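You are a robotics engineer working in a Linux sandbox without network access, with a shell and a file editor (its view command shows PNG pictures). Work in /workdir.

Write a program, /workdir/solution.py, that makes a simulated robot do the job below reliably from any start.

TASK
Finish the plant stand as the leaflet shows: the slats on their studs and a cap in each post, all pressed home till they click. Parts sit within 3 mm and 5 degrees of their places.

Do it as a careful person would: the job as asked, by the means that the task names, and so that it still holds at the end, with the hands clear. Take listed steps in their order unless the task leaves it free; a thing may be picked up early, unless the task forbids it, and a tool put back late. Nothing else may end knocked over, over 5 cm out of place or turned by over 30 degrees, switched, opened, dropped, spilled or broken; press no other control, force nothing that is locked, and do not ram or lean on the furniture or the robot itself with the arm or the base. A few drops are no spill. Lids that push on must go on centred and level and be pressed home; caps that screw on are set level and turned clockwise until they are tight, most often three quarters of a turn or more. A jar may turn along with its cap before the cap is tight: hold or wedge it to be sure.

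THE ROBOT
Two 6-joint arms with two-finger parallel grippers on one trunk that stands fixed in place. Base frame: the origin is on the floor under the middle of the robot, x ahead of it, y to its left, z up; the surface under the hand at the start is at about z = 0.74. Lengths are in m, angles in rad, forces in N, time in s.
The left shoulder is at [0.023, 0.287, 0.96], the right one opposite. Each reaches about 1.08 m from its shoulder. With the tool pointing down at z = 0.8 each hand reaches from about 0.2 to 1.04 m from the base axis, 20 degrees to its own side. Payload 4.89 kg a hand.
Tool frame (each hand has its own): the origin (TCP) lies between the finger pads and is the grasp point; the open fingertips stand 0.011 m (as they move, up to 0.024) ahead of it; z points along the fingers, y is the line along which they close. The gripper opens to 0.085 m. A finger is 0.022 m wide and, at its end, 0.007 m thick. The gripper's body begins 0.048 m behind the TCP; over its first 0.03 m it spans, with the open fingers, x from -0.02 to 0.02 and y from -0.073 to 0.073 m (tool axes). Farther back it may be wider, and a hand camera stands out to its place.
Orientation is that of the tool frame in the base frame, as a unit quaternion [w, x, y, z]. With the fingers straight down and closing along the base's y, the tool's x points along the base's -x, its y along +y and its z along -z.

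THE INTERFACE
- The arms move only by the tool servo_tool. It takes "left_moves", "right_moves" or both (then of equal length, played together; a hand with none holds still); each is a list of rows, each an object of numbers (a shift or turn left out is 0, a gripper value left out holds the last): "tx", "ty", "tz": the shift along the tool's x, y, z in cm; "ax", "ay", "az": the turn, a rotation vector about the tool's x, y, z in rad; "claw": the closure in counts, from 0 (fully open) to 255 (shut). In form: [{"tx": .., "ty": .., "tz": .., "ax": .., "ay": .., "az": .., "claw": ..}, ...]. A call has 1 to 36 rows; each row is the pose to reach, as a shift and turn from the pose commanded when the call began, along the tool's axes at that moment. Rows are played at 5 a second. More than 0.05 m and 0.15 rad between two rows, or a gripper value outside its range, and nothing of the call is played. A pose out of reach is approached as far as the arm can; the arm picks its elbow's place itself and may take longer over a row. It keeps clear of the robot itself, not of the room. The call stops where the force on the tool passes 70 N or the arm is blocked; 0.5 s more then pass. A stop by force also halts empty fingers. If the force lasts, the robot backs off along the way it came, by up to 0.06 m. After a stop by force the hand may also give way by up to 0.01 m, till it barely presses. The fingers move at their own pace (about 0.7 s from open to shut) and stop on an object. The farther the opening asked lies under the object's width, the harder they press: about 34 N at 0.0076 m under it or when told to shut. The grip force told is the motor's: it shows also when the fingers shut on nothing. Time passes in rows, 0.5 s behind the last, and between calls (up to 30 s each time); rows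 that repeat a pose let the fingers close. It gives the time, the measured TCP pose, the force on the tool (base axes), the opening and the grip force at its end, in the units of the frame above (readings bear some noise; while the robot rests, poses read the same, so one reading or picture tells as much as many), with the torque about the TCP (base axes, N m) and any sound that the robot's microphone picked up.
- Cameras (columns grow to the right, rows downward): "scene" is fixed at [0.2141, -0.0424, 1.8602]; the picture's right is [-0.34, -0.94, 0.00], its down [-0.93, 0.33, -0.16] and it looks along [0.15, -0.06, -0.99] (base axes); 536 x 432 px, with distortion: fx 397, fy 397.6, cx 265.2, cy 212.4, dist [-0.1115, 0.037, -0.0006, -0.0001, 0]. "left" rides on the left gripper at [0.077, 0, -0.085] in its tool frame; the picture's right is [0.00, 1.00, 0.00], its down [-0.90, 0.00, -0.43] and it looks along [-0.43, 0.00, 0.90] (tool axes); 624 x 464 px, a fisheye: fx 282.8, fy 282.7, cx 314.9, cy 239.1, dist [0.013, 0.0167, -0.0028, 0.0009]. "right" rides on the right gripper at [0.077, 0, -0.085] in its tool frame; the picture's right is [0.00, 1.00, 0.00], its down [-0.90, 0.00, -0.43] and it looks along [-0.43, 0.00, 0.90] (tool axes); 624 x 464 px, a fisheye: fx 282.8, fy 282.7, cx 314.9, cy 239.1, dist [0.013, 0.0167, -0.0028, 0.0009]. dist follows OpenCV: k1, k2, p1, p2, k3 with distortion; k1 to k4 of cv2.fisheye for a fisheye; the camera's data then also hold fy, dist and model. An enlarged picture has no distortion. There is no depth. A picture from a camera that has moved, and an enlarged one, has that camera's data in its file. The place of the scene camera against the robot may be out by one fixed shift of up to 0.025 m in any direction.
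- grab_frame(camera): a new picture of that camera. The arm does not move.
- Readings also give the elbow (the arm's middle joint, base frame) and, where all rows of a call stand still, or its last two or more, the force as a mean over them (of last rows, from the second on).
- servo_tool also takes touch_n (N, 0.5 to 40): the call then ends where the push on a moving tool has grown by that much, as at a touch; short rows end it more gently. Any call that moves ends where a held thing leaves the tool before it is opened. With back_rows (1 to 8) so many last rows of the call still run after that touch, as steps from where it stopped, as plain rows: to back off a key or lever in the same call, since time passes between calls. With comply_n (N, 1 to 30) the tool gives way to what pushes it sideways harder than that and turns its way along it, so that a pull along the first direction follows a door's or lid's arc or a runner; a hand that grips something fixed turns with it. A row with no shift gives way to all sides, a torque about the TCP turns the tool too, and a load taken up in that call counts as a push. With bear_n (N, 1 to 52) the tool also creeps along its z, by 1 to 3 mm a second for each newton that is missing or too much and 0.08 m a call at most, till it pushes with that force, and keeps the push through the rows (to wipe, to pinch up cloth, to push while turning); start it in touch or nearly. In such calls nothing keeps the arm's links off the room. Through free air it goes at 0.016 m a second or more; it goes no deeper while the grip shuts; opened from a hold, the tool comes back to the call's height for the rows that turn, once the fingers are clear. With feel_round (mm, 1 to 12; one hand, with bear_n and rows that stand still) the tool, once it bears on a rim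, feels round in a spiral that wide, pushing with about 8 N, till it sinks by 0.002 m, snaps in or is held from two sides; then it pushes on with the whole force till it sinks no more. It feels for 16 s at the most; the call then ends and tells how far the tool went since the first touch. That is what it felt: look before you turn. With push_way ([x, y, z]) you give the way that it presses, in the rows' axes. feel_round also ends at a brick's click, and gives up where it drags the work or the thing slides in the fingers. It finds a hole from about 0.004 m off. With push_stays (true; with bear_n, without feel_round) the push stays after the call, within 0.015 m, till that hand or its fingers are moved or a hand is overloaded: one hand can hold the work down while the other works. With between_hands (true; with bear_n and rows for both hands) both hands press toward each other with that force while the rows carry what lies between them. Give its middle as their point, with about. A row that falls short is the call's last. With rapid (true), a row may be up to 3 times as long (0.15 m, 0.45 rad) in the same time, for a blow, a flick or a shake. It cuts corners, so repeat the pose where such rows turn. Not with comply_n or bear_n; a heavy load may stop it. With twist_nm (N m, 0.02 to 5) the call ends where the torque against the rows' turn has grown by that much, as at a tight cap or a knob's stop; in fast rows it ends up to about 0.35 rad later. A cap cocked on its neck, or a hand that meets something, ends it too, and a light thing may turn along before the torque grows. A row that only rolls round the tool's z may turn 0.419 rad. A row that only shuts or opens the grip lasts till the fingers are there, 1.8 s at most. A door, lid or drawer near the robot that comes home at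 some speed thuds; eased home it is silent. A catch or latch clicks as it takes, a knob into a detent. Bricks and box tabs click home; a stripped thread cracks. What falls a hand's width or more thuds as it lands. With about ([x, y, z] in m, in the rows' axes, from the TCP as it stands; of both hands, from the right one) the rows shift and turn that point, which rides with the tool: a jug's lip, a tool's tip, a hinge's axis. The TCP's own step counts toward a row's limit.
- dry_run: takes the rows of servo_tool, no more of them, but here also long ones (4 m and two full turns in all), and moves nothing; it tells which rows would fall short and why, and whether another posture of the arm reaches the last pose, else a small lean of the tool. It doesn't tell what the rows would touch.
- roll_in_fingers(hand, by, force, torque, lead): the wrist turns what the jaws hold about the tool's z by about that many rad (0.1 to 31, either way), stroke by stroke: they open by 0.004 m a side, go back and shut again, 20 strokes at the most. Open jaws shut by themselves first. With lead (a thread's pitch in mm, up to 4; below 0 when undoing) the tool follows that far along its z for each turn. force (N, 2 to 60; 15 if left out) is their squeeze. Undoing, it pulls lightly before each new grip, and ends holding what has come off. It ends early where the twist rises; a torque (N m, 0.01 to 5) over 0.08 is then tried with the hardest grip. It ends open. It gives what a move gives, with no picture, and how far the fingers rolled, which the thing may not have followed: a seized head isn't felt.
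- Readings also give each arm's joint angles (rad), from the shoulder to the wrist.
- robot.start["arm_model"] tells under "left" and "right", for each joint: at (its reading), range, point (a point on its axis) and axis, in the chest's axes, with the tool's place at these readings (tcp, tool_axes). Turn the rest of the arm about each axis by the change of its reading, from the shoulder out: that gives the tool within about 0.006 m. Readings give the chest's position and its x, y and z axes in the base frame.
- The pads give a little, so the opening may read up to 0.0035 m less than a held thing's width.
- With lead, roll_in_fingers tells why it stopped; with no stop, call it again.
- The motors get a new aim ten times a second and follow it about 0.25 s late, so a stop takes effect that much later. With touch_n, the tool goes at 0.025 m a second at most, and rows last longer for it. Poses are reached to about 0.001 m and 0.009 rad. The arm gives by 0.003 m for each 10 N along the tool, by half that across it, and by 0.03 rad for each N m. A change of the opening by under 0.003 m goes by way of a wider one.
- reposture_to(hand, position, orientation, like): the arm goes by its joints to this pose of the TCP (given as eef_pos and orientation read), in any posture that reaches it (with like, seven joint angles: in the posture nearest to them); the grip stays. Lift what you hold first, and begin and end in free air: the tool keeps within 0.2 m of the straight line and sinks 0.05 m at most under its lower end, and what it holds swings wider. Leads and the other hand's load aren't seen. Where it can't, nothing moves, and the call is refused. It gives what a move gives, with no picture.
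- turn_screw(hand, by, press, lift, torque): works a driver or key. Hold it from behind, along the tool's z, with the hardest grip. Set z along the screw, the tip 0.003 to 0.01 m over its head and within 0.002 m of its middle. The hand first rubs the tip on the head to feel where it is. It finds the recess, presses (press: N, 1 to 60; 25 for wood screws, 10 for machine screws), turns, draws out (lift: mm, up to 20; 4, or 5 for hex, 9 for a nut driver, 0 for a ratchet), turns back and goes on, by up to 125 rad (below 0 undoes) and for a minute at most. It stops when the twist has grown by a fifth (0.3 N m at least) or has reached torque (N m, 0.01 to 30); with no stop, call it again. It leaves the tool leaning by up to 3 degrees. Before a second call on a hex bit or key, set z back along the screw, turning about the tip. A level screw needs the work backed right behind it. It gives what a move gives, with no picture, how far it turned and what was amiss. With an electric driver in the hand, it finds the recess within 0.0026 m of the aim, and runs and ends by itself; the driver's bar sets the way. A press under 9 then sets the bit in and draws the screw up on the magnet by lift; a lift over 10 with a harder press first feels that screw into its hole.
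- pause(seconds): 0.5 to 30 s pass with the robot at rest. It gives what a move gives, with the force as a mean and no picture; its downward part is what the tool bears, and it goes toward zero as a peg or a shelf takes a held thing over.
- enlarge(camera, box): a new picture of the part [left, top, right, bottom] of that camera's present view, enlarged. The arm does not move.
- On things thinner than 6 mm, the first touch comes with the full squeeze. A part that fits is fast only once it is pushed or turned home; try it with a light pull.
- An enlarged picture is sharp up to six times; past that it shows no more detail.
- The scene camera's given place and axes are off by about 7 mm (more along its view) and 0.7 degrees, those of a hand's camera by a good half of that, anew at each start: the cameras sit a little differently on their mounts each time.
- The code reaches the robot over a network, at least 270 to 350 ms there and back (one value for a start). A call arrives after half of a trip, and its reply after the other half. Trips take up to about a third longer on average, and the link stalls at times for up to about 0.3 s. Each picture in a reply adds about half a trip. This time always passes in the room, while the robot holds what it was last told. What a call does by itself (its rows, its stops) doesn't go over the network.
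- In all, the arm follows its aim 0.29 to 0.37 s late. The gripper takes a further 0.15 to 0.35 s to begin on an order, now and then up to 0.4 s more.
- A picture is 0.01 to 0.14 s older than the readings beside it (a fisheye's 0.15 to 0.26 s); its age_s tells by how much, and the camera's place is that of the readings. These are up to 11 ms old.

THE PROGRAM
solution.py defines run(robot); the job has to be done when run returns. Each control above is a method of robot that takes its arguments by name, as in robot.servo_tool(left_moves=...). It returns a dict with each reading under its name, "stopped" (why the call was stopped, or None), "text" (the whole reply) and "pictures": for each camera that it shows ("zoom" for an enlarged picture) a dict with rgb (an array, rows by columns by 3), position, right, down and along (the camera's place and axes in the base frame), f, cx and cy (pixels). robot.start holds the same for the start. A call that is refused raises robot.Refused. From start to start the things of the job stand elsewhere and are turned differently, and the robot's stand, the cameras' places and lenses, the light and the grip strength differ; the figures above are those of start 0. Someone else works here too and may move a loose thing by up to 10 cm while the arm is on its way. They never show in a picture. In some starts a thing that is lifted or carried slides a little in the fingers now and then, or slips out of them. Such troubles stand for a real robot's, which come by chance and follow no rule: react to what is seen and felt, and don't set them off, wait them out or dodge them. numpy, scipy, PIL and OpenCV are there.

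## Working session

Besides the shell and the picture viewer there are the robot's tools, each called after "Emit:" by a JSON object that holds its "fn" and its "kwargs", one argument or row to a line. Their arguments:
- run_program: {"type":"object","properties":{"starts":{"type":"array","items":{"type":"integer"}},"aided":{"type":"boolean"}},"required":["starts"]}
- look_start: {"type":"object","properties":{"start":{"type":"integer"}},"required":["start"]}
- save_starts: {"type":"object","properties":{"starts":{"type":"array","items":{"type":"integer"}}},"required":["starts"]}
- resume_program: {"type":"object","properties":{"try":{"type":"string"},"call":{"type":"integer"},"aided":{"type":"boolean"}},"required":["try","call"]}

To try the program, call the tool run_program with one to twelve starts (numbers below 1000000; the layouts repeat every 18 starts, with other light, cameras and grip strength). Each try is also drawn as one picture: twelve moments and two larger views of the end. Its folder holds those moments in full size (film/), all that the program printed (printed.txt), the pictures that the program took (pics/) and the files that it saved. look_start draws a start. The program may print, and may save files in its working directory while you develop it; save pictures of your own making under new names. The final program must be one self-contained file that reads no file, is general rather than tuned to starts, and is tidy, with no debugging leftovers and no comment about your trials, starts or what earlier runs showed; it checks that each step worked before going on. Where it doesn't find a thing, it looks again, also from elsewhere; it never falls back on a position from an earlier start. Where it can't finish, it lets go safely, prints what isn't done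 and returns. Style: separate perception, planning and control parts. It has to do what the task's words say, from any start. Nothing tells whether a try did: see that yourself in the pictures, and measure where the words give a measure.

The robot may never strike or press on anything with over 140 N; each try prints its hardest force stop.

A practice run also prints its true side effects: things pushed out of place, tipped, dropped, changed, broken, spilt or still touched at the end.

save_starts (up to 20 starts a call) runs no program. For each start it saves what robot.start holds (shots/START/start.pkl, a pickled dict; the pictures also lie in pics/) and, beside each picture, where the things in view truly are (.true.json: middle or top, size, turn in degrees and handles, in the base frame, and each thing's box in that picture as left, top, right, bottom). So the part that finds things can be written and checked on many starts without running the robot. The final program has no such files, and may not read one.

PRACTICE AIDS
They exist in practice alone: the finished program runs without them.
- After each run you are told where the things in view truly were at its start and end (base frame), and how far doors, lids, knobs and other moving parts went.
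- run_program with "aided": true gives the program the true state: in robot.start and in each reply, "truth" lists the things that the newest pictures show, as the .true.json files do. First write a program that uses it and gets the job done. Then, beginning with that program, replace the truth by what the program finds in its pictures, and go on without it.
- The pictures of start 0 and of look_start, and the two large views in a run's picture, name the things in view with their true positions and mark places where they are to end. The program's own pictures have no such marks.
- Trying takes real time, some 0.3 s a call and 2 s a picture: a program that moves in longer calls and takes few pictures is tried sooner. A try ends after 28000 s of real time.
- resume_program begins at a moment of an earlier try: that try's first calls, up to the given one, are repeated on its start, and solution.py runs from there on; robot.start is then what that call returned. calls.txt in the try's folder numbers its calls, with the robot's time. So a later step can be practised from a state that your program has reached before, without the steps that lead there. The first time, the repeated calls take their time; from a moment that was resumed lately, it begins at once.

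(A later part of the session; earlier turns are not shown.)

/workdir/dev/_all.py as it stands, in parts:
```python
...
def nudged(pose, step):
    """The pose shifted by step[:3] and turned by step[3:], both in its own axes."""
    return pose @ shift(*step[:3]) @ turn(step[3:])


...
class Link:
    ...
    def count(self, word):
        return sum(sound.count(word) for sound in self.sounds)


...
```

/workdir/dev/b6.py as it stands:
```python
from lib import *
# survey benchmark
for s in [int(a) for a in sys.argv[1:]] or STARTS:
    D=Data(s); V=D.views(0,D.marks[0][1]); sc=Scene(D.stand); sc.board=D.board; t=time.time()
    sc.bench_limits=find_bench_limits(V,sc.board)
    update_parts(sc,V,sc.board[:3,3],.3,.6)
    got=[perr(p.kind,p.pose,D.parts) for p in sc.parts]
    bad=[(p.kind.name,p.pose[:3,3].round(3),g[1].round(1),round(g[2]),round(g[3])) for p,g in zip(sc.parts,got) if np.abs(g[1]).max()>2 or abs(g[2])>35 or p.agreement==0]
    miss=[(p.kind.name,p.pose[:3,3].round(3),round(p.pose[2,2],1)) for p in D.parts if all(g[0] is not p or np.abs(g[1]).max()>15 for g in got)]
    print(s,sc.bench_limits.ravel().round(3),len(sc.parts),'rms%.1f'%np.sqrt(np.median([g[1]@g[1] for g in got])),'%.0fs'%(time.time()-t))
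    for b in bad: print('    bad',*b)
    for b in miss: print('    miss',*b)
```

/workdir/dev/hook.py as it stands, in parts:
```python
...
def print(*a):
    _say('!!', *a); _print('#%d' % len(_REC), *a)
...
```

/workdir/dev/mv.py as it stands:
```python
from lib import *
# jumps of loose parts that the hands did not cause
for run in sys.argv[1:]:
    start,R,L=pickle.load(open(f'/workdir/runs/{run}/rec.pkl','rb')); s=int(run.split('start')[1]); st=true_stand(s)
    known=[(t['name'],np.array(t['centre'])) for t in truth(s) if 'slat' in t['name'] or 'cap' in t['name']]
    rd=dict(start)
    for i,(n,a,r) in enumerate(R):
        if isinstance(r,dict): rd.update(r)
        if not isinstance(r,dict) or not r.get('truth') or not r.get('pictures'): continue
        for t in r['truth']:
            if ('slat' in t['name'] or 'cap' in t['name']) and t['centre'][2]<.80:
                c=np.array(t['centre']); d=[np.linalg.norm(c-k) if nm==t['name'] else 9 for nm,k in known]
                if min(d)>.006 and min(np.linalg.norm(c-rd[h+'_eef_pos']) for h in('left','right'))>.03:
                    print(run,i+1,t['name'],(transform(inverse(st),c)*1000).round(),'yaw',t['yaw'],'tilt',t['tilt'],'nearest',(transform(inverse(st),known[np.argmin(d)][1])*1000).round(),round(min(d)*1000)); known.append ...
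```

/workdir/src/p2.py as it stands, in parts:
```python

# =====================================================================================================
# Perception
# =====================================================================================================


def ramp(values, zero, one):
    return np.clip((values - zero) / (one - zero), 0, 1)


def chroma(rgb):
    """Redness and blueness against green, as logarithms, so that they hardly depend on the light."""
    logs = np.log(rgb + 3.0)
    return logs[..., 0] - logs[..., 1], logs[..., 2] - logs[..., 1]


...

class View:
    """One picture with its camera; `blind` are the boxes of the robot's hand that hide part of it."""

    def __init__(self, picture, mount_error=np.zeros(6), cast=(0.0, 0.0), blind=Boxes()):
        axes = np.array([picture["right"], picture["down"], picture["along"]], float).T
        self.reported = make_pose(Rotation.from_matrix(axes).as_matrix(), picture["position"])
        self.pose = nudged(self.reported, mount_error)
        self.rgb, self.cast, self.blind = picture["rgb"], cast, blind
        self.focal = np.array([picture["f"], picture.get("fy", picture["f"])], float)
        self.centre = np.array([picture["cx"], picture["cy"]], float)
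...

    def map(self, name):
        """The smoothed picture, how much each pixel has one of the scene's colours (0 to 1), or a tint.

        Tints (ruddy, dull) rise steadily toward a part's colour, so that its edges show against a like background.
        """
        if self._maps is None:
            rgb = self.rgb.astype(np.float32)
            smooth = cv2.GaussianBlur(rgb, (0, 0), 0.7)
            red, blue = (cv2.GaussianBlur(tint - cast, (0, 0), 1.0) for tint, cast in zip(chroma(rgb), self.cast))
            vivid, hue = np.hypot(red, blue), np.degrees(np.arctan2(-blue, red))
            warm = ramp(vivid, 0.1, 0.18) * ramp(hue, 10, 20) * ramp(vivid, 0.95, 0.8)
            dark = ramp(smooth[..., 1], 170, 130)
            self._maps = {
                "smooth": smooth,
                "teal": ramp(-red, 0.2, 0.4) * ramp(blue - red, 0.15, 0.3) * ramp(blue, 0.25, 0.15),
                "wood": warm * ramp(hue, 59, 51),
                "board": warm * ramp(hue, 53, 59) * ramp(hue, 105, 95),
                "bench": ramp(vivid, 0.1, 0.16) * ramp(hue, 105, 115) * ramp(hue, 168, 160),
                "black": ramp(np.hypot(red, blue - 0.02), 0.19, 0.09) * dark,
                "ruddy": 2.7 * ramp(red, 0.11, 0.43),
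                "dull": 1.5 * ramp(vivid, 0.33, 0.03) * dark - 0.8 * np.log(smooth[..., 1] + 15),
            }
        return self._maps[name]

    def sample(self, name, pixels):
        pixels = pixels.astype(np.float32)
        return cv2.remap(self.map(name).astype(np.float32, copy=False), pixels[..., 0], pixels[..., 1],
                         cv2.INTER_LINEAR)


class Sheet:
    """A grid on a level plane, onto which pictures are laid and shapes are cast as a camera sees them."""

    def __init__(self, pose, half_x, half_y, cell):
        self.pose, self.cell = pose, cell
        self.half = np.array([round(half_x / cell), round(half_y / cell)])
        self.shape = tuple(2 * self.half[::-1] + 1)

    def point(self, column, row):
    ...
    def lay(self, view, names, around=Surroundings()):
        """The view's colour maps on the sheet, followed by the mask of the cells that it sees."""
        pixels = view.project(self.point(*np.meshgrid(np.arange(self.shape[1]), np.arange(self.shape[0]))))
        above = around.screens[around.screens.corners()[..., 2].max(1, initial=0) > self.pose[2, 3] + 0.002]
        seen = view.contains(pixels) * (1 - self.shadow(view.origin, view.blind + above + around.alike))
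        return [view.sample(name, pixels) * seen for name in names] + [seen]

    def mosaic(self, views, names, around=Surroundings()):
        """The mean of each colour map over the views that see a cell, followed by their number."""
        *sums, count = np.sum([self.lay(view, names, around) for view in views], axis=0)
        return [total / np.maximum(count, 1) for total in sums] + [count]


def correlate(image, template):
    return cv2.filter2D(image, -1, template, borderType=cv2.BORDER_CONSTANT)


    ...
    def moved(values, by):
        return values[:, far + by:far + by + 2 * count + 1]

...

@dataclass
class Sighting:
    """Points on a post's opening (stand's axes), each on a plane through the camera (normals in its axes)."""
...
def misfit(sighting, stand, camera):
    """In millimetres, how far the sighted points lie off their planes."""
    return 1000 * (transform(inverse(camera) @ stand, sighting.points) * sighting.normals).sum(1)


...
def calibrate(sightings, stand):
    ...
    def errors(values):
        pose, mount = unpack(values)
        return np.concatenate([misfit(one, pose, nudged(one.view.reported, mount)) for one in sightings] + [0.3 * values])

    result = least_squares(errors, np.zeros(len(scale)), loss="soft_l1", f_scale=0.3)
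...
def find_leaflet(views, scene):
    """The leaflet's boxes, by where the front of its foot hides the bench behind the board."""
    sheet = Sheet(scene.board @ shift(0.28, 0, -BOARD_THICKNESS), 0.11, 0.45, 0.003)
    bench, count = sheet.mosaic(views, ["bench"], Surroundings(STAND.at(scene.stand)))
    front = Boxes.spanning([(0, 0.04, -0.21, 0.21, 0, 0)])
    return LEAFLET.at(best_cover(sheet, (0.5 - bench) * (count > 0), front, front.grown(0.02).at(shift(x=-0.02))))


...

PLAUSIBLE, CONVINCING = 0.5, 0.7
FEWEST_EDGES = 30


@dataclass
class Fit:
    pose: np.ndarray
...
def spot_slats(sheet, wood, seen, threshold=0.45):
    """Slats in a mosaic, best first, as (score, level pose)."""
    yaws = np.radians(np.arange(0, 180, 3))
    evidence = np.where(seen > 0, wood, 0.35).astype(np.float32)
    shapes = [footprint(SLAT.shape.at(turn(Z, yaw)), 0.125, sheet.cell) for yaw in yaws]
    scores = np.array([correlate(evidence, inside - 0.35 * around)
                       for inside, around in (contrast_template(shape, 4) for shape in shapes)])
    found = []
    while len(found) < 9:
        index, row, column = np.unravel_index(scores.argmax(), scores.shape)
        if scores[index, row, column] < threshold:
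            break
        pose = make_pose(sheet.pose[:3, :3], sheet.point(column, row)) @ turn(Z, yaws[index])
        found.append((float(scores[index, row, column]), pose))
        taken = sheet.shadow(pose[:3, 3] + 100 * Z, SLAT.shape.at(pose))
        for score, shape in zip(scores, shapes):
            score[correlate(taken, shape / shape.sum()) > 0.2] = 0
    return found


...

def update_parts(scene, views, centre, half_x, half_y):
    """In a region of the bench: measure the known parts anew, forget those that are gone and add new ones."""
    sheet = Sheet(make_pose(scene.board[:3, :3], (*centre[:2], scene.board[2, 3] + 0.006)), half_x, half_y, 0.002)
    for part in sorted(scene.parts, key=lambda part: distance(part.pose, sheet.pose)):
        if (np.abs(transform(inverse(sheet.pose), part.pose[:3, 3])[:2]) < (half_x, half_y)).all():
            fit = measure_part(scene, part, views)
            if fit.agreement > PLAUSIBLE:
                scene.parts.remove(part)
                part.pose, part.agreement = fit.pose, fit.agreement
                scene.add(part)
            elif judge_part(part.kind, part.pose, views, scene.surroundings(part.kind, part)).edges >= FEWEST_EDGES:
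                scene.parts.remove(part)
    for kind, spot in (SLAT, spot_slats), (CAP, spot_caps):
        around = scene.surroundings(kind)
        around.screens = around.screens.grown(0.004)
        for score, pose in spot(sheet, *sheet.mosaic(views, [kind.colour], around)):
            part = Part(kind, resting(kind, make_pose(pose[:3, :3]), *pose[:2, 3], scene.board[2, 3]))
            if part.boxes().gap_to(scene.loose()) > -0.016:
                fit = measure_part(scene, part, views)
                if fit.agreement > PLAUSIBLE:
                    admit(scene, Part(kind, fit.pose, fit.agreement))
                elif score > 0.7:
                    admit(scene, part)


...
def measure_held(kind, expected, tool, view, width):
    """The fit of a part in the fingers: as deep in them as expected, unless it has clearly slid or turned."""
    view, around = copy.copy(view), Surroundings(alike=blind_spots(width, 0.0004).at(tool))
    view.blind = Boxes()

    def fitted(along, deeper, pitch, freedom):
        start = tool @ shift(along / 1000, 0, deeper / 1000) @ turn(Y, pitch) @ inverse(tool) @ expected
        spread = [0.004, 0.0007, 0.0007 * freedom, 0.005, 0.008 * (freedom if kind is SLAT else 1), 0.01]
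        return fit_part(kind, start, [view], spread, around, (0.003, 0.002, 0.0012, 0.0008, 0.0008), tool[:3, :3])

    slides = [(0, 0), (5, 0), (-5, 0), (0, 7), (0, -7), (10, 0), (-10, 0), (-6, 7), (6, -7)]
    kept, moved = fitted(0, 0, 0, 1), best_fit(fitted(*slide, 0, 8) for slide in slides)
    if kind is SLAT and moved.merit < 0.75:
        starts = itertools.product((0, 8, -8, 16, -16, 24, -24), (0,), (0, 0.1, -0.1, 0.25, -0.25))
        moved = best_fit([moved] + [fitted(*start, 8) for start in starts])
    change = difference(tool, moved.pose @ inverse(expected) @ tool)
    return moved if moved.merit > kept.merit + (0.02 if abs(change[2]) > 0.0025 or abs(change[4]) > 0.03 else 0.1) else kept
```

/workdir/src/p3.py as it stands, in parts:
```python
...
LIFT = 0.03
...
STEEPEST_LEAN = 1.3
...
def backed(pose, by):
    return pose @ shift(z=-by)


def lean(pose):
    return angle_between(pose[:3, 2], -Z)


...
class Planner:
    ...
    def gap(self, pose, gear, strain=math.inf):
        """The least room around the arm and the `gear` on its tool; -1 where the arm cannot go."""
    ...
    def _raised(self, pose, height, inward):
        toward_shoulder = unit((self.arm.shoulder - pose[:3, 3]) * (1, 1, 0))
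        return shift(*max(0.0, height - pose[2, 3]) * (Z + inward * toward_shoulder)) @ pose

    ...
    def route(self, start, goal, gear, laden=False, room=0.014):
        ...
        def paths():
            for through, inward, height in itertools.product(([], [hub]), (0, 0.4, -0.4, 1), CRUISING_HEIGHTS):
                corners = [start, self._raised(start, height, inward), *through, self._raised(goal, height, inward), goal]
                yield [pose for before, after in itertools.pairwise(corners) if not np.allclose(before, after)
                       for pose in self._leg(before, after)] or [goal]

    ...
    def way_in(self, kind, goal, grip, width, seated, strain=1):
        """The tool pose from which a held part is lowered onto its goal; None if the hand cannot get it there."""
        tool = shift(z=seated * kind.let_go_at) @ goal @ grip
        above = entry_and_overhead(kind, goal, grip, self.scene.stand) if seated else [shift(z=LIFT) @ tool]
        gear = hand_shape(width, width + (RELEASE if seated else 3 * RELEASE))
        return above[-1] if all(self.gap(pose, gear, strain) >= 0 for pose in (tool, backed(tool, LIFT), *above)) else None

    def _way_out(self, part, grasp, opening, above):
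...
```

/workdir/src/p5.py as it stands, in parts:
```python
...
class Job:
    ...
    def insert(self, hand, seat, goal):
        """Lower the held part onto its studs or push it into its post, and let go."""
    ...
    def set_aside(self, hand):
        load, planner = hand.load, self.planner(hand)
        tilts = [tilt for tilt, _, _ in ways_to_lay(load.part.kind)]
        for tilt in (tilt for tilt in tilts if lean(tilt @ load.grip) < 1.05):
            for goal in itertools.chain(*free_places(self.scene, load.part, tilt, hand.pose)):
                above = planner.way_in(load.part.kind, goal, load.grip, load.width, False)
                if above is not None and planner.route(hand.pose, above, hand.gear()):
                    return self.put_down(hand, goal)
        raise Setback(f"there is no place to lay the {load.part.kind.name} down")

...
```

```bash
cd /workdir; for s in 38 44 45 51; do echo "== $s"; grep -E "find_leaflet|plan_transfer|plan_shove|!!|heard|find_fallen|has_dropped" runs/014_start$s/log.txt | cut -c1-130 | awk '/heard: snap.\]/{next} {print}' ; done; python3 dev/mv.py 014_start38 | tail
```

```text
== 38
#59 find_leaflet [298.7 -44.3  -7. ] 
#64 plan_transfer === low slat 1 left seat lean0/0 open52 cost0.18 
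#90 plan_transfer === low slat 2 left seat lean0/0 open52 cost0.05 
#112 plan_transfer === low slat 3 left seat lean0/0 open52 cost0.12 
#138 plan_transfer === high slat 1 right seat lean0/0 open52 cost0.15 
#162 plan_transfer === high slat 2 right seat lean0/0 open52 cost0.03 
!! high slat 2: the slat is no longer where it was
#169 plan_transfer === high slat 2 right seat lean24/24 open52 cost4.53 
#192 plan_transfer === high slat 3 right seat lean0/0 open52 cost0.22 
#218 plan_transfer === cap 1 left seat lean0/0 open47 cost0.15 
#243 plan_transfer === cap 2 left seat lean6/6 open47 cost1.10 
#278 plan_transfer === cap 3 right stage[ 605.4 -288.9] lean7/7 open47 cost1.33 (19s)
#300 plan_transfer === cap 3 right stage[ 605.4 -288.9] lean47/30 open47 cost1.76 
#314 plan_transfer === cap 3 right seat lean0/0 open47 cost0.36 
#343 plan_transfer === cap 4 left stage[365.2  -9.1] lean41/36 open47 cost2.45 (4s)
#364 plan_transfer === cap 4 right seat lean0/0 open47 cost0.75 
#401 plan_transfer === cap 5 right seat lean0/0 open47 cost0.20 
      #407 1158.0 ['heard: thud', 'stopped in row 13 (right hand): the held thing left the tool; the commanded pose is now the mea
!! cap 5: the cap has left the fingers
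#422 plan_transfer === cap 5 right stage[ 605.4 -288.9] lean29/48 open47 cost1.80 
#440 plan_transfer === cap 5 right seat lean0/0 open47 cost0.17 
#468 plan_transfer === cap 6 right seat lean0/0 open47 cost0.14 
!! All slats and caps have clicked home.
== 44
#56 find_leaflet [299.9   2.   -7. ] 
#61 plan_transfer === low slat 1 left seat lean0/0 open52 cost0.18 
#86 plan_transfer === low slat 2 left seat lean0/0 open52 cost0.04 
#111 plan_transfer === low slat 3 left seat lean0/0 open52 cost0.80 
#135 plan_transfer === high slat 1 right seat lean0/0 open52 cost0.15 
#158 plan_transfer === high slat 2 right seat lean0/0 open52 cost0.02 
#182 plan_transfer === high slat 3 right seat lean0/0 open52 cost0.09 
#209 plan_transfer === cap 1 left seat lean0/0 open47 cost0.31 
#235 plan_transfer === cap 2 left seat lean12/12 open47 cost1.28 
#263 plan_transfer === cap 3 right seat lean0/0 open47 cost0.49 
#297 plan_transfer === cap 4 right stage[366.6 -10.5] lean41/36 open47 cost2.60 (4s)
#317 plan_transfer === cap 4 right seat lean6/6 open47 cost1.24 
#345 plan_transfer === cap 5 right seat lean0/0 open47 cost0.27 
#381 plan_transfer === cap 6 right seat lean6/6 open47 cost0.94 
!! All slats and caps have clicked home.
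== 45
#56 find_leaflet [284.7 -64.5  -7. ] 
#60 plan_transfer === low slat 1 left seat lean0/0 open52 cost0.33 
#88 plan_transfer === low slat 2 left seat lean0/0 open52 cost0.18 
#112 plan_transfer === low slat 3 left seat lean0/0 open52 cost0.26 
#137 plan_transfer === high slat 1 right seat lean0/0 open52 cost0.02 
#162 plan_transfer === high slat 2 right seat lean0/0 open52 cost0.03 
#187 plan_transfer === high slat 3 right seat lean0/0 open52 cost0.05 
#220 plan_transfer === cap 1 left stage[605.4 171. ] lean11/66 open47 cost2.46 (4s)
#235 plan_transfer === cap 1 left seat lean0/0 open47 cost0.24 
#262 plan_transfer === cap 2 left seat lean0/0 open47 cost0.40 
#289 plan_transfer === cap 3 left seat lean0/0 open47 cost0.65 
#319 plan_transfer === cap 4 right seat lean0/0 open47 cost0.23 
#349 plan_transfer === cap 5 right seat lean0/0 open47 cost0.29 
#403 plan_transfer === cap 6 left seat lean6/6 open47 cost2.26 
!! All slats and caps have clicked home.
== 51
#62 find_leaflet [ 303.7 -114.4   -7. ] 
#66 plan_transfer === low slat 1 left seat lean0/0 open52 cost0.64 
#90 plan_transfer === low slat 2 left seat lean0/0 open52 cost0.76 
#113 plan_transfer === low slat 3 left seat lean0/0 open52 cost0.15 
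#142 plan_transfer === high slat 1 right seat lean6/6 open52 cost1.31 
#170 plan_transfer === high slat 2 right seat lean0/0 open52 cost0.63 
#195 plan_transfer === high slat 3 right seat lean6/6 open52 cost1.17 
#221 plan_transfer === cap 1 left seat lean12/12 open47 cost1.95 
#249 plan_transfer === cap 2 left seat lean0/0 open47 cost0.13 
#277 plan_transfer === cap 3 left seat lean30/30 open47 cost3.92 
#309 plan_transfer === cap 4 right seat lean6/6 open47 cost1.22 
#335 plan_transfer === cap 5 right seat lean18/18 open47 cost2.69 
#386 plan_transfer === cap 6 right seat lean0/0 open47 cost0.16 
!! All slats and caps have clicked home.
014_start38 165 wooden slat [ -76. -346.    7.] yaw -90.0 tilt 0 nearest [  10. -375.    7.] 91
014_start38 298 square tube cap [  69. -279.   12.] yaw -90.0 tilt 77 nearest [  91. -425.    1.] 148
014_start38 312 square tube cap [  77. -278.   11.] yaw -90.0 tilt 0 nearest [  69. -279.   12.] 8
014_start38 361 square tube cap [-165.    0.   11.] yaw -90.0 tilt 0 nearest [-220. -112.    2.] 125
014_start38 409 square tube cap [ 181. -322.    2.] yaw -65.0 tilt 77 nearest [  77. -278.   11.] 113
```

```bash
cd /workdir; for d in runs/014_*; do echo "$d: pics $(ls $d/pics | wc -l) first $(stat -c %y $d/solution.py | cut -c12-19) last $(ls -t $d/pics/* 2>/dev/null | head -1 | xargs -r stat -c '%y %n' | cut -c12-19,36-) printed: $(head -c 300 $d/printed.txt | tr '\n' '|')"; done; for d in runs/013_*; do echo "$d: pics $(ls $d/pics | wc -l) first $(stat -c %y $d/solution.py | cut -c12-19) last $(stat -c %y $d/film.png | cut -c12-19)"; done
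```

```text
runs/014_start36: pics 46 first 01:38:05 last 00:00:00 runs/014_start36/pics/000_left.json printed: 
runs/014_start38: pics 198 first 01:35:42 last 00:00:00 runs/014_start38/pics/000_left.json printed: #165 high slat 2: the slat is no longer where it was|#407 cap 5: the cap has left the fingers|#491 All slats and caps have clicked home.|calls 491|
runs/014_start39: pics 34 first 01:40:25 last 00:00:00 runs/014_start39/pics/000_left.json printed: 
runs/014_start40: pics 34 first 01:40:33 last 00:00:00 runs/014_start40/pics/000_left.json printed: 
runs/014_start43: pics 50 first 01:37:33 last 00:00:00 runs/014_start43/pics/000_left.json printed: 
runs/014_start44: pics 150 first 01:40:03 last 00:00:00 runs/014_start44/pics/000_left.json printed: #406 All slats and caps have clicked home.|calls 406|
runs/014_start45: pics 172 first 01:35:40 last 00:00:00 runs/014_start45/pics/000_left.json printed: #429 All slats and caps have clicked home.|calls 429|
runs/014_start46: pics 46 first 01:38:08 last 00:00:00 runs/014_start46/pics/000_left.json printed: 
runs/014_start48: pics 46 first 01:38:05 last 00:00:00 runs/014_start48/pics/000_left.json printed: 
runs/014_start49: pics 58 first 01:35:42 last 00:00:00 runs/014_start49/pics/000_left.json printed: 
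runs/014_start50: pics 60 first 01:35:25 last 00:00:00 runs/014_start50/pics/000_left.json printed: 
runs/014_start51: pics 158 first 01:40:26 last 00:00:00 runs/014_start51/pics/000_left.json printed: #410 All slats and caps have clicked home.|calls 410|
runs/013_start1: pics 146 first 00:49:04 last 00:00:00
runs/013_start11: pics 168 first 00:49:04 last 00:00:00
runs/013_start16: pics 178 first 00:49:04 last 00:00:00
runs/013_start17: pics 258 first 00:49:04 last 00:00:00
```

```bash
cd /workdir; python3 - <<'E'
def rep(a,b,n=1):
    global s
    assert s.count(a)>=1,a
    s=s.replace(a,b) if n==0 else s.replace(a,b,n)
p='src/p2.py'; s=open(p).read()
i=s.index('    def map(self, name):'); j=s.index('class Sheet:')
s=s[:i]+'''    def sample(self, name, pixels):
        """The values of one of the picture's colour maps at these pixels."""
        if self._maps is None:
            self._maps = {key: np.round(MAP_SCALE * values).astype(np.int16)
                          for key, values in colour_maps(self.rgb, self.cast)}
        pixels = pixels.astype(np.float32)
        return cv2.remap(self._maps[name], pixels[..., 0], pixels[..., 1], cv2.INTER_LINEAR) / np.float32(MAP_SCALE)


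'''+s[j:]
rep('''class View:
''','''def colour_maps(rgb, cast):
    """By name: the smoothed picture, how much each pixel has each of the scene's colours (0 to 1), and two tints.

    The tints (ruddy, dull) rise steadily toward a part's colour, so that its edges show against a like background.
    """
    rgb = rgb.astype(np.float32)
    smooth = cv2.GaussianBlur(rgb, (0, 0), 0.7)
    red, blue = (cv2.GaussianBlur(tint - offset, (0, 0), 1.0) for tint, offset in zip(chroma(rgb), cast))
    vivid, hue = np.hypot(red, blue), np.degrees(np.arctan2(-blue, red))
    warm, dark = ramp(vivid, 0.1, 0.18) * ramp(hue, 10, 20) * ramp(vivid, 0.95, 0.8), ramp(smooth[..., 1], 170, 130)
    yield "smooth", smooth
    yield "teal", ramp(-red, 0.2, 0.4) * ramp(blue - red, 0.15, 0.3) * ramp(blue, 0.25, 0.15)
    yield "wood", warm * ramp(hue, 59, 51)
    yield "board", warm * ramp(hue, 53, 59) * ramp(hue, 105, 95)
    yield "bench", ramp(vivid, 0.1, 0.16) * ramp(hue, 105, 115) * ramp(hue, 168, 160)
    yield "black", ramp(np.hypot(red, blue - 0.02), 0.19, 0.09) * dark
    yield "ruddy", 2.7 * ramp(red, 0.11, 0.43)
    yield "dull", 1.5 * ramp(vivid, 0.33, 0.03) * dark - 0.8 * np.log(smooth[..., 1] + 15)


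class View:
''')
rep('''# =====================================================================================================


def ramp''','''# =====================================================================================================

MAP_SCALE = 128     # colour maps are kept as 16-bit multiples of one over this
PLAUSIBLE, CONVINCING = 0.5, 0.7
FEWEST_EDGES = 30


def ramp''')
rep('''PLAUSIBLE, CONVINCING = 0.5, 0.7
FEWEST_EDGES = 30


@dataclass
class Fit:''','''@dataclass
class Fit:''')
rep('''        *sums, count = np.sum([self.lay(view, names, around) for view in views], axis=0)
''','''        *sums, count = sum(np.array(self.lay(view, names, around)) for view in views)
''')
rep('''    scores = np.array([correlate(evidence, inside - 0.35 * around)
                       for inside, around in (contrast_template(shape, 4) for shape in shapes)])
    found = []
''','''    scores, found = np.empty((len(yaws), *evidence.shape), np.float32), []
    for score, (inside, around) in zip(scores, (contrast_template(shape, 4) for shape in shapes)):
        score[:] = correlate(evidence, inside - 0.35 * around)
''')
open(p,'w').write(s)
p='dev/mem.py'; s=open(p).read()
rep("v.map('teal')","v.sample('teal',np.zeros((1,1,2)))"); rep("find_leaflet(V,sc);","sc.leaflet=find_leaflet(V,sc);")
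open(p,'w').write(s)
p='dev/b6.py'; s=open(p).read()
rep("    update_parts(","    sc.leaflet=find_leaflet(V,sc)\n    update_parts(")
open(p,'w').write(s)
E
grep -n "\.map(" src/*.py; python3 dev/mem.py; (python3 dev/b6.py 2 9 11 21 26 > /tmp/b6a.txt 2>&1 &) ; sleep 2; python3 dev/b6.py 5 17 24 33; sleep 22; cat /tmp/b6a.txt; awk 'length>120{print FILENAME": "FNR": "length}' src/p?.py
```

```text
import now 94 MB peak 94 MB
20 [(464, 624), (624, 624), (464, 624), (624, 624), (464, 624)]
views now 123 MB peak 123 MB
maps now 278 MB peak 278 MB
board now 281 MB peak 280 MB
survey 15s 12 now 279 MB peak 318 MB
fallen now 293 MB peak 321 MB
5 [-0.206  1.    -0.47   1.   ] 12 rms0.6 17s
17 [-0.206  1.    -0.47   0.544] 12 rms0.8 20s
    bad slat [ 0.49  -0.334  0.757] [ 0.2  0.9 -0. ] 180 180
24 [-0.206  1.    -0.47   0.542] 12 rms1.2 17s
33 [-0.206  1.    -0.472  0.546] 12 rms0.7 17s
2 [-0.208  1.    -0.47   1.   ] 12 rms1.0 17s
9 [-0.208  1.    -0.472  1.   ] 12 rms0.6 15s
11 [-0.206  1.    -0.47   0.544] 12 rms1.3 17s
    bad cap [ 0.275 -0.233  0.757] [ 0.5  0.9 -1.5] -77 0
21 [-0.206  1.    -0.472  1.   ] 12 rms0.6 17s
26 [-0.206  1.    -0.468  1.   ] 12 rms0.9 15s
src/p2.py: 270: 122
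src/p2.py: 678: 124
src/p3.py: 248: 122
src/p3.py: 326: 123
```

```bash
cd /workdir; python3 - <<'E'
def rep(a,b,n=1):
    global s
    assert s.count(a)>=1,a
    s=s.replace(a,b) if n==0 else s.replace(a,b,n)
p='src/p2.py'; s=open(p).read()
rep('''        return np.concatenate([misfit(one, pose, nudged(one.view.reported, mount)) for one in sightings] + [0.3 * values])
''','''        misfits = [misfit(one, pose, nudged(one.view.reported, mount)) for one in sightings]
        return np.concatenate([*misfits, 0.3 * values])
''')
rep('''    return moved if moved.merit > kept.merit + (0.02 if abs(change[2]) > 0.0025 or abs(change[4]) > 0.03 else 0.1) else kept
''','''    lead_needed = 0.02 if abs(change[2]) > 0.0025 or abs(change[4]) > 0.03 else 0.1
    return moved if moved.merit > kept.merit + lead_needed else kept
''')
open(p,'w').write(s)
p='src/p3.py'; s=open(p).read()
rep('''                corners = [start, self._raised(start, height, inward), *through, self._raised(goal, height, inward), goal]
''','''                first, last = (self._raised(end, height, inward) for end in (start, goal))
                corners = [start, first, *through, last, goal]
''')
rep('''        return above[-1] if all(self.gap(pose, gear, strain) >= 0 for pose in (tool, backed(tool, LIFT), *above)) else None
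''','''        free = all(self.gap(pose, gear, strain) >= 0 for pose in (tool, backed(tool, LIFT), *above))
        return above[-1] if free else None
''')
open(p,'w').write(s)
p='src/p5.py'; s=open(p).read()
rep("if lean(tilt @ load.grip) < 1.05):","if lean(tilt @ load.grip) < STEEPEST_LEAN):")
open(p,'w').write(s)
E
awk 'length>120{print FILENAME": "FNR": "length}' src/p?.py; dev/build.sh final; python3 -c "import sys; sys.path.insert(0,'.'); import solution; print('imports')"; rm -rf runs/014_start{36,39,40,43,46,48,49,50}
```

```text
2115 solution.py
imports
```

Emit:
{"fn": "run_program", "kwargs": {
  "starts": [54,57,58,61,64]
}}

```text
start 54: the program ran to its end; ended at 1066 s after 441 calls; force stops 0; side effects: none; picture: runs/015_start54/film.png
truly, at the start (base frame, m): wooden slat middle [0.49, 0.235, 0.757], turned -90.0 degrees; wooden slat middle [0.49, 0.3, 0.757], turned -90.0 degrees; wooden slat middle [0.49, 0.365, 0.757], turned -90.0 degrees; wooden slat middle [0.49, -0.255, 0.757], turned -90.0 degrees; wooden slat middle [0.49, -0.32, 0.757], turned -90.0 degrees; wooden slat middle [0.49, -0.385, 0.757], turned -90.0 degrees; square tube cap middle [0.301, -0.04, 0.761], turned 174.0 degrees; square tube cap middle [0.308, 0.213, 0.761], turned 25.0 degrees; square tube cap middle [0.534, 0.419, 0.751], turned -169.0 degrees; square tube cap middle [0.318, -0.324, 0.761], turned 8.0 degrees; square tube cap middle [0.404, -0.435, 0.751], turned 116.0 degrees; square tube cap middle [0.341, -0.437, 0.751], turned 93.0 degrees; stand leaflet middle [0.773, 0.093, 0.873], turned -79.0 degrees; stand frame middle [0.48, -0.01, 0.823], turned -90.0 degrees; stand parts board middle [0.455, -0.01, 0.745], turned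 -90.0 degrees
truly, at the end (base frame, m): wooden slat middle [0.477, 0.028, 0.823], turned -90.0 degrees; wooden slat middle [0.478, 0.075, 0.823], turned -91.0 degrees; wooden slat middle [0.478, 0.122, 0.823], turned -91.0 degrees; wooden slat middle [0.477, -0.048, 0.883], turned -90.0 degrees; wooden slat middle [0.477, -0.095, 0.883], turned -91.0 degrees; wooden slat middle [0.476, -0.142, 0.883], turned -90.0 degrees; square tube cap middle [0.383, 0.161, 0.835], turned 180.0 degrees; square tube cap middle [0.381, -0.179, 0.895], turned 0.0 degrees; square tube cap middle [0.573, 0.159, 0.835], turned 180.0 degrees; square tube cap middle [0.572, -0.011, 0.895], turned -1.0 degrees; square tube cap middle [0.571, -0.181, 0.895], turned 180.0 degrees; square tube cap middle [0.382, -0.009, 0.895], turned 179.0 degrees; red tape gun middle [0.464, 0.564, 0.769], turned 10.0 degrees
truly, parts that move: fittings carton right wall turns from 90 (shut) to 0 (open) degrees: 2 at the start, 2 to 2 on the way, 2 at the end; fittings carton back top flap turns from 90 (shut) to 0 (open) degrees: 0 at the start, 0 to 0 on the way, 0 at the end; fittings carton back wall turns from 90 (shut) to 0 (open) degrees: 178 at the start, 178 to 178 on the way, 178 at the end; fittings carton right bottom flap turns from 90 (shut) to 0 (open) degrees: -0 at the start, -0 to -0 on the way, -0 at the end; fittings carton back bottom flap turns from 90 (shut) to 0 (open) degrees: 0 at the start, 0 to 0 on the way, 0 at the end
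high slat 1: high slat 1 stands -18 mm off its height
All slats and caps have clicked home.

start 57: the program ran to its end; ended at 1042 s after 421 calls; force stops 0; side effects: none; picture: runs/015_start57/film.png
truly, at the start (base frame, m): wooden slat middle [0.64, 0.335, 0.757], turned -90.0 degrees; wooden slat middle [0.64, 0.4, 0.757], turned -90.0 degrees; wooden slat middle [0.69, 0.52, 0.754], turned -76.0 degrees; wooden slat middle [0.64, -0.155, 0.757], turned -90.0 degrees; wooden slat middle [0.64, -0.22, 0.757], turned -90.0 degrees; wooden slat middle [0.64, -0.285, 0.757], turned -90.0 degrees; square tube cap middle [0.411, -0.008, 0.752], turned 72.0 degrees; square tube cap middle [0.546, 0.488, 0.761], turned -76.0 degrees; square tube cap middle [0.467, 0.204, 0.761], turned 132.0 degrees; square tube cap middle [0.706, -0.346, 0.751], turned 175.0 degrees; square tube cap middle [0.504, -0.223, 0.761], turned -90.0 degrees; square tube cap middle [0.418, -0.322, 0.752], turned 6.0 degrees; stand frame middle [0.63, 0.09, 0.823], turned -90.0 degrees; stand parts board middle [0.605, 0.09, 0.745], turned -90.0 degrees
truly, at the end (base frame, m): wooden slat middle [0.63, 0.128, 0.823], turned -90.0 degrees; wooden slat middle [0.63, 0.175, 0.823], turned -90.0 degrees; wooden slat middle [0.63, 0.222, 0.823], turned -90.0 degrees; wooden slat middle [0.63, 0.052, 0.883], turned -90.0 degrees; wooden slat middle [0.63, 0.005, 0.883], turned -90.0 degrees; wooden slat middle [0.63, -0.042, 0.883], turned -90.0 degrees; square tube cap middle [0.535, 0.09, 0.895], turned -90.0 degrees; square tube cap middle [0.725, 0.26, 0.835], turned -90.0 degrees; square tube cap middle [0.535, 0.26, 0.835], turned 180.0 degrees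; square tube cap middle [0.725, -0.08, 0.895], turned -179.0 degrees; square tube cap middle [0.725, 0.09, 0.895], turned -90.0 degrees; square tube cap middle [0.535, -0.08, 0.895], turned -180.0 degrees
truly, parts that move: fittings carton right bottom flap turns from 90 (shut) to 0 (open) degrees: -0 at the start, -0 to -0 on the way, -0 at the end; fittings carton right wall turns from 90 (shut) to 0 (open) degrees: 2 at the start, 2 to 2 on the way, 2 at the end; fittings carton back bottom flap turns from 90 (shut) to 0 (open) degrees: 0 at the start, 0 to 0 on the way, 0 at the end; fittings carton right top flap turns from 90 (shut) to 0 (open) degrees: -0 at the start, -0 to -0 on the way, -0 at the end; fittings carton back top flap turns from 90 (shut) to 0 (open) degrees: 0 at the start, 0 to 0 on the way, 0 at the end; fittings carton back wall turns from 90 (shut) to 0 (open) degrees: 178 at the start, 178 to 178 on the way, 178 at the end
All slats and caps have clicked home.

start 58: the program ran to its end; ended at 1230 s after 516 calls; force stops 0; side effects: none; picture: runs/015_start58/film.png
truly, at the start (base frame, m): wooden slat middle [0.49, 0.235, 0.757], turned -90.0 degrees; wooden slat middle [0.49, 0.3, 0.757], turned -90.0 degrees; wooden slat middle [0.49, 0.365, 0.757], turned -90.0 degrees; wooden slat middle [0.321, -0.129, 0.757], turned 13.0 degrees; wooden slat middle [0.49, -0.32, 0.757], turned -90.0 degrees; wooden slat middle [0.49, -0.385, 0.757], turned -90.0 degrees; square tube cap middle [0.463, 0.411, 0.751], turned -1.0 degrees; square tube cap middle [0.333, 0.422, 0.752], turned -22.0 degrees; square tube cap middle [0.268, 0.268, 0.751], turned 2.0 degrees; square tube cap middle [0.298, 0.02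, 0.761], turned -179.0 degrees; square tube cap middle [0.508, -0.449, 0.752], turned 112.0 degrees; square tube cap middle [0.414, -0.44, 0.751], turned 41.0 degrees; stand frame middle [0.48, -0.01, 0.823], turned -90.0 degrees; stand leaflet middle [0.797, -0.004, 0.873], turned -99.0 degrees; red tape gun middle [0.464, 0.564, 0.769], turned 10.0 degrees; stand parts board middle [0.455, -0.01, 0.745], turned -90.0 degrees
truly, at the end (base frame, m): wooden slat middle [0.48, 0.028, 0.823], turned -90.0 degrees; wooden slat middle [0.48, 0.075, 0.823], turned -90.0 degrees; wooden slat middle [0.48, 0.122, 0.823], turned -90.0 degrees; wooden slat middle [0.48, -0.048, 0.883], turned 90.0 degrees; wooden slat middle [0.48, -0.095, 0.883], turned -90.0 degrees; wooden slat middle [0.48, -0.142, 0.883], turned -90.0 degrees; square tube cap middle [0.575, 0.16, 0.835], turned 0.0 degrees; square tube cap middle [0.385, 0.16, 0.835], turned 90.0 degrees; square tube cap middle [0.385, -0.01, 0.895], turned -90.0 degrees; square tube cap middle [0.575, -0.01, 0.895], turned 180.0 degrees; square tube cap middle [0.575, -0.18, 0.895], turned -90.0 degrees; square tube cap middle [0.385, -0.18, 0.895], turned 90.0 degrees; red tape gun middle [0.464, 0.564, 0.769], turned 10.0 degrees
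truly, parts that move: fittings carton right wall turns from 90 (shut) to 0 (open) degrees: 2 at the start, 2 to 2 on the way, 2 at the end
All slats and caps have clicked home.

start 61: the program ran to its end; ended at 1169 s after 478 calls; force stops 0; side effects: none; picture: runs/015_start61/film.png
truly, at the start (base frame, m): wooden slat middle [0.482, 0.342, 0.757], turned -91.0 degrees; wooden slat middle [0.349, 0.484, 0.747], turned -98.0 degrees; wooden slat middle [0.44, 0.415, 0.757], turned -90.0 degrees; wooden slat middle [0.44, -0.205, 0.757], turned -90.0 degrees; wooden slat middle [0.44, -0.27, 0.757], turned -90.0 degrees; wooden slat middle [0.44, -0.335, 0.757], turned -90.0 degrees; square tube cap middle [0.212, 0.141, 0.752], turned 93.0 degrees; square tube cap middle [0.217, 0.407, 0.752], turned -69.0 degrees; square tube cap middle [0.326, 0.253, 0.761], turned 30.0 degrees; square tube cap middle [0.258, 0.049, 0.761], turned 166.0 degrees; square tube cap middle [0.47, -0.395, 0.751], turned 90.0 degrees; square tube cap middle [0.532, -0.391, 0.752], turned 29.0 degrees; stand leaflet middle [0.722, 0.09, 0.873], turned -96.0 degrees; stand frame middle [0.43, 0.04, 0.823], turned -90.0 degrees; red tape gun middle [0.414, 0.614, 0.769], turned 10.0 degrees
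truly, at the end (base frame, m): wooden slat middle [0.43, 0.078, 0.823], turned -90.0 degrees; wooden slat middle [0.43, 0.172, 0.823], turned -90.0 degrees; wooden slat middle [0.43, 0.125, 0.823], turned -90.0 degrees; wooden slat middle [0.43, 0.002, 0.883], turned -90.0 degrees; wooden slat middle [0.43, -0.045, 0.883], turned -90.0 degrees; wooden slat middle [0.43, -0.092, 0.883], turned -90.0 degrees; square tube cap middle [0.335, 0.04, 0.895], turned 90.0 degrees; square tube cap middle [0.335, 0.21, 0.835], turned -90.0 degrees; square tube cap middle [0.525, 0.21, 0.835], turned 0.0 degrees; square tube cap middle [0.525, 0.04, 0.895], turned 180.0 degrees; square tube cap middle [0.335, -0.13, 0.895], turned 90.0 degrees; square tube cap middle [0.525, -0.13, 0.895], turned 180.0 degrees
truly, parts that move: fittings carton right wall turns from 90 (shut) to 0 (open) degrees: 2 at the start, 2 to 2 on the way, 2 at the end; fittings carton back wall turns from 90 (shut) to 0 (open) degrees: 178 at the start, 178 to 178 on the way, 178 at the end; fittings carton back top flap turns from 90 (shut) to 0 (open) degrees: 0 at the start, 0 to 0 on the way, 0 at the end; fittings carton back bottom flap turns from 90 (shut) to 0 (open) degrees: 0 at the start, 0 to 0 on the way, 0 at the end; fittings carton right bottom flap turns from 90 (shut) to 0 (open) degrees: -0 at the start, -0 to -0 on the way, -0 at the end; fittings carton right top flap turns from 90 (shut) to 0 (open) degrees: -0 at the start, -0 to -0 on the way, -0 at the end
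All slats and caps have clicked home.

start 64: the program ran to its end; ended at 1087 s after 427 calls; force stops 0; side effects: none; picture: runs/015_start64/film.png
truly, at the start (base frame, m): wooden slat middle [0.54, 0.235, 0.757], turned -90.0 degrees; wooden slat middle [0.54, 0.3, 0.757], turned -90.0 degrees; wooden slat middle [0.54, 0.365, 0.757], turned -90.0 degrees; wooden slat middle [0.518, -0.304, 0.757], turned 88.0 degrees; wooden slat middle [0.384, -0.117, 0.757], turned -174.0 degrees; wooden slat middle [0.54, -0.385, 0.757], turned -90.0 degrees; square tube cap middle [0.517, 0.432, 0.751], turned -88.0 degrees; square tube cap middle [0.352, 0.26, 0.761], turned 119.0 degrees; square tube cap middle [0.394, 0.414, 0.751], turned 23.0 degrees; square tube cap middle [0.455, -0.237, 0.761], turned -151.0 degrees; square tube cap middle [0.602, -0.441, 0.751], turned 2.0 degrees; square tube cap middle [0.364, -0.414, 0.761], turned -80.0 degrees; stand frame middle [0.53, -0.01, 0.823], turned -90.0 degrees; stand parts board middle [0.505, -0.01, 0.745], turned -90.0 degrees; stand leaflet middle [0.821, 0.007, 0.873], turned -101.0 degrees
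truly, at the end (base frame, m): wooden slat middle [0.53, 0.028, 0.823], turned -90.0 degrees; wooden slat middle [0.53, 0.075, 0.823], turned -90.0 degrees; wooden slat middle [0.53, 0.122, 0.823], turned -90.0 degrees; wooden slat middle [0.53, -0.095, 0.883], turned 90.0 degrees; wooden slat middle [0.53, -0.048, 0.883], turned -90.0 degrees; wooden slat middle [0.53, -0.142, 0.883], turned -90.0 degrees; square tube cap middle [0.625, 0.16, 0.835], turned -90.0 degrees; square tube cap middle [0.435, -0.18, 0.895], turned 90.0 degrees; square tube cap middle [0.435, 0.16, 0.835], turned -1.0 degrees; square tube cap middle [0.625, -0.01, 0.895], turned -179.0 degrees; square tube cap middle [0.625, -0.18, 0.895], turned 0.0 degrees; square tube cap middle [0.435, -0.01, 0.895], turned 0.0 degrees; red tape gun middle [0.514, 0.564, 0.769], turned 10.0 degrees
truly, parts that move: fittings carton right bottom flap turns from 90 (shut) to 0 (open) degrees: -0 at the start, -0 to -0 on the way, -0 at the end; fittings carton right wall turns from 90 (shut) to 0 (open) degrees: 2 at the start, 2 to 2 on the way, 2 at the end; fittings carton back wall turns from 90 (shut) to 0 (open) degrees: 178 at the start, 178 to 178 on the way, 178 at the end; fittings carton back top flap turns from 90 (shut) to 0 (open) degrees: 0 at the start, 0 to 0 on the way, 0 at the end; fittings carton back bottom flap turns from 90 (shut) to 0 (open) degrees: 0 at the start, 0 to 0 on the way, 0 at the end
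cap 1: the cap has left the fingers
All slats and caps have clicked home.
```

```bash
cd /workdir; ls runs | tail -30; ls runs/015_start54; cat runs/015_start54/printed.txt; wc -l solution.py src/*.py
```

```text
010_start0
011_start11
011_start16
011_start17
011_start2
011_start21
011_start24
011_start26
011_start33
011_start4
011_start5
011_start7
011_start9
012_start16
012_start17
012_start5
012_start6
013_start1
013_start11
013_start16
013_start17
014_start38
014_start44
014_start45
014_start51
015_start54
015_start57
015_start58
015_start61
015_start64
calls.txt
film
film.png
pics
printed.txt
solution.py
high slat 1: high slat 1 stands -18 mm off its height
All slats and caps have clicked home.
  2115 solution.py
   392 src/p1.py
   680 src/p2.py
   452 src/p3.py
   149 src/p4.py
   442 src/p5.py
  4230 total
```

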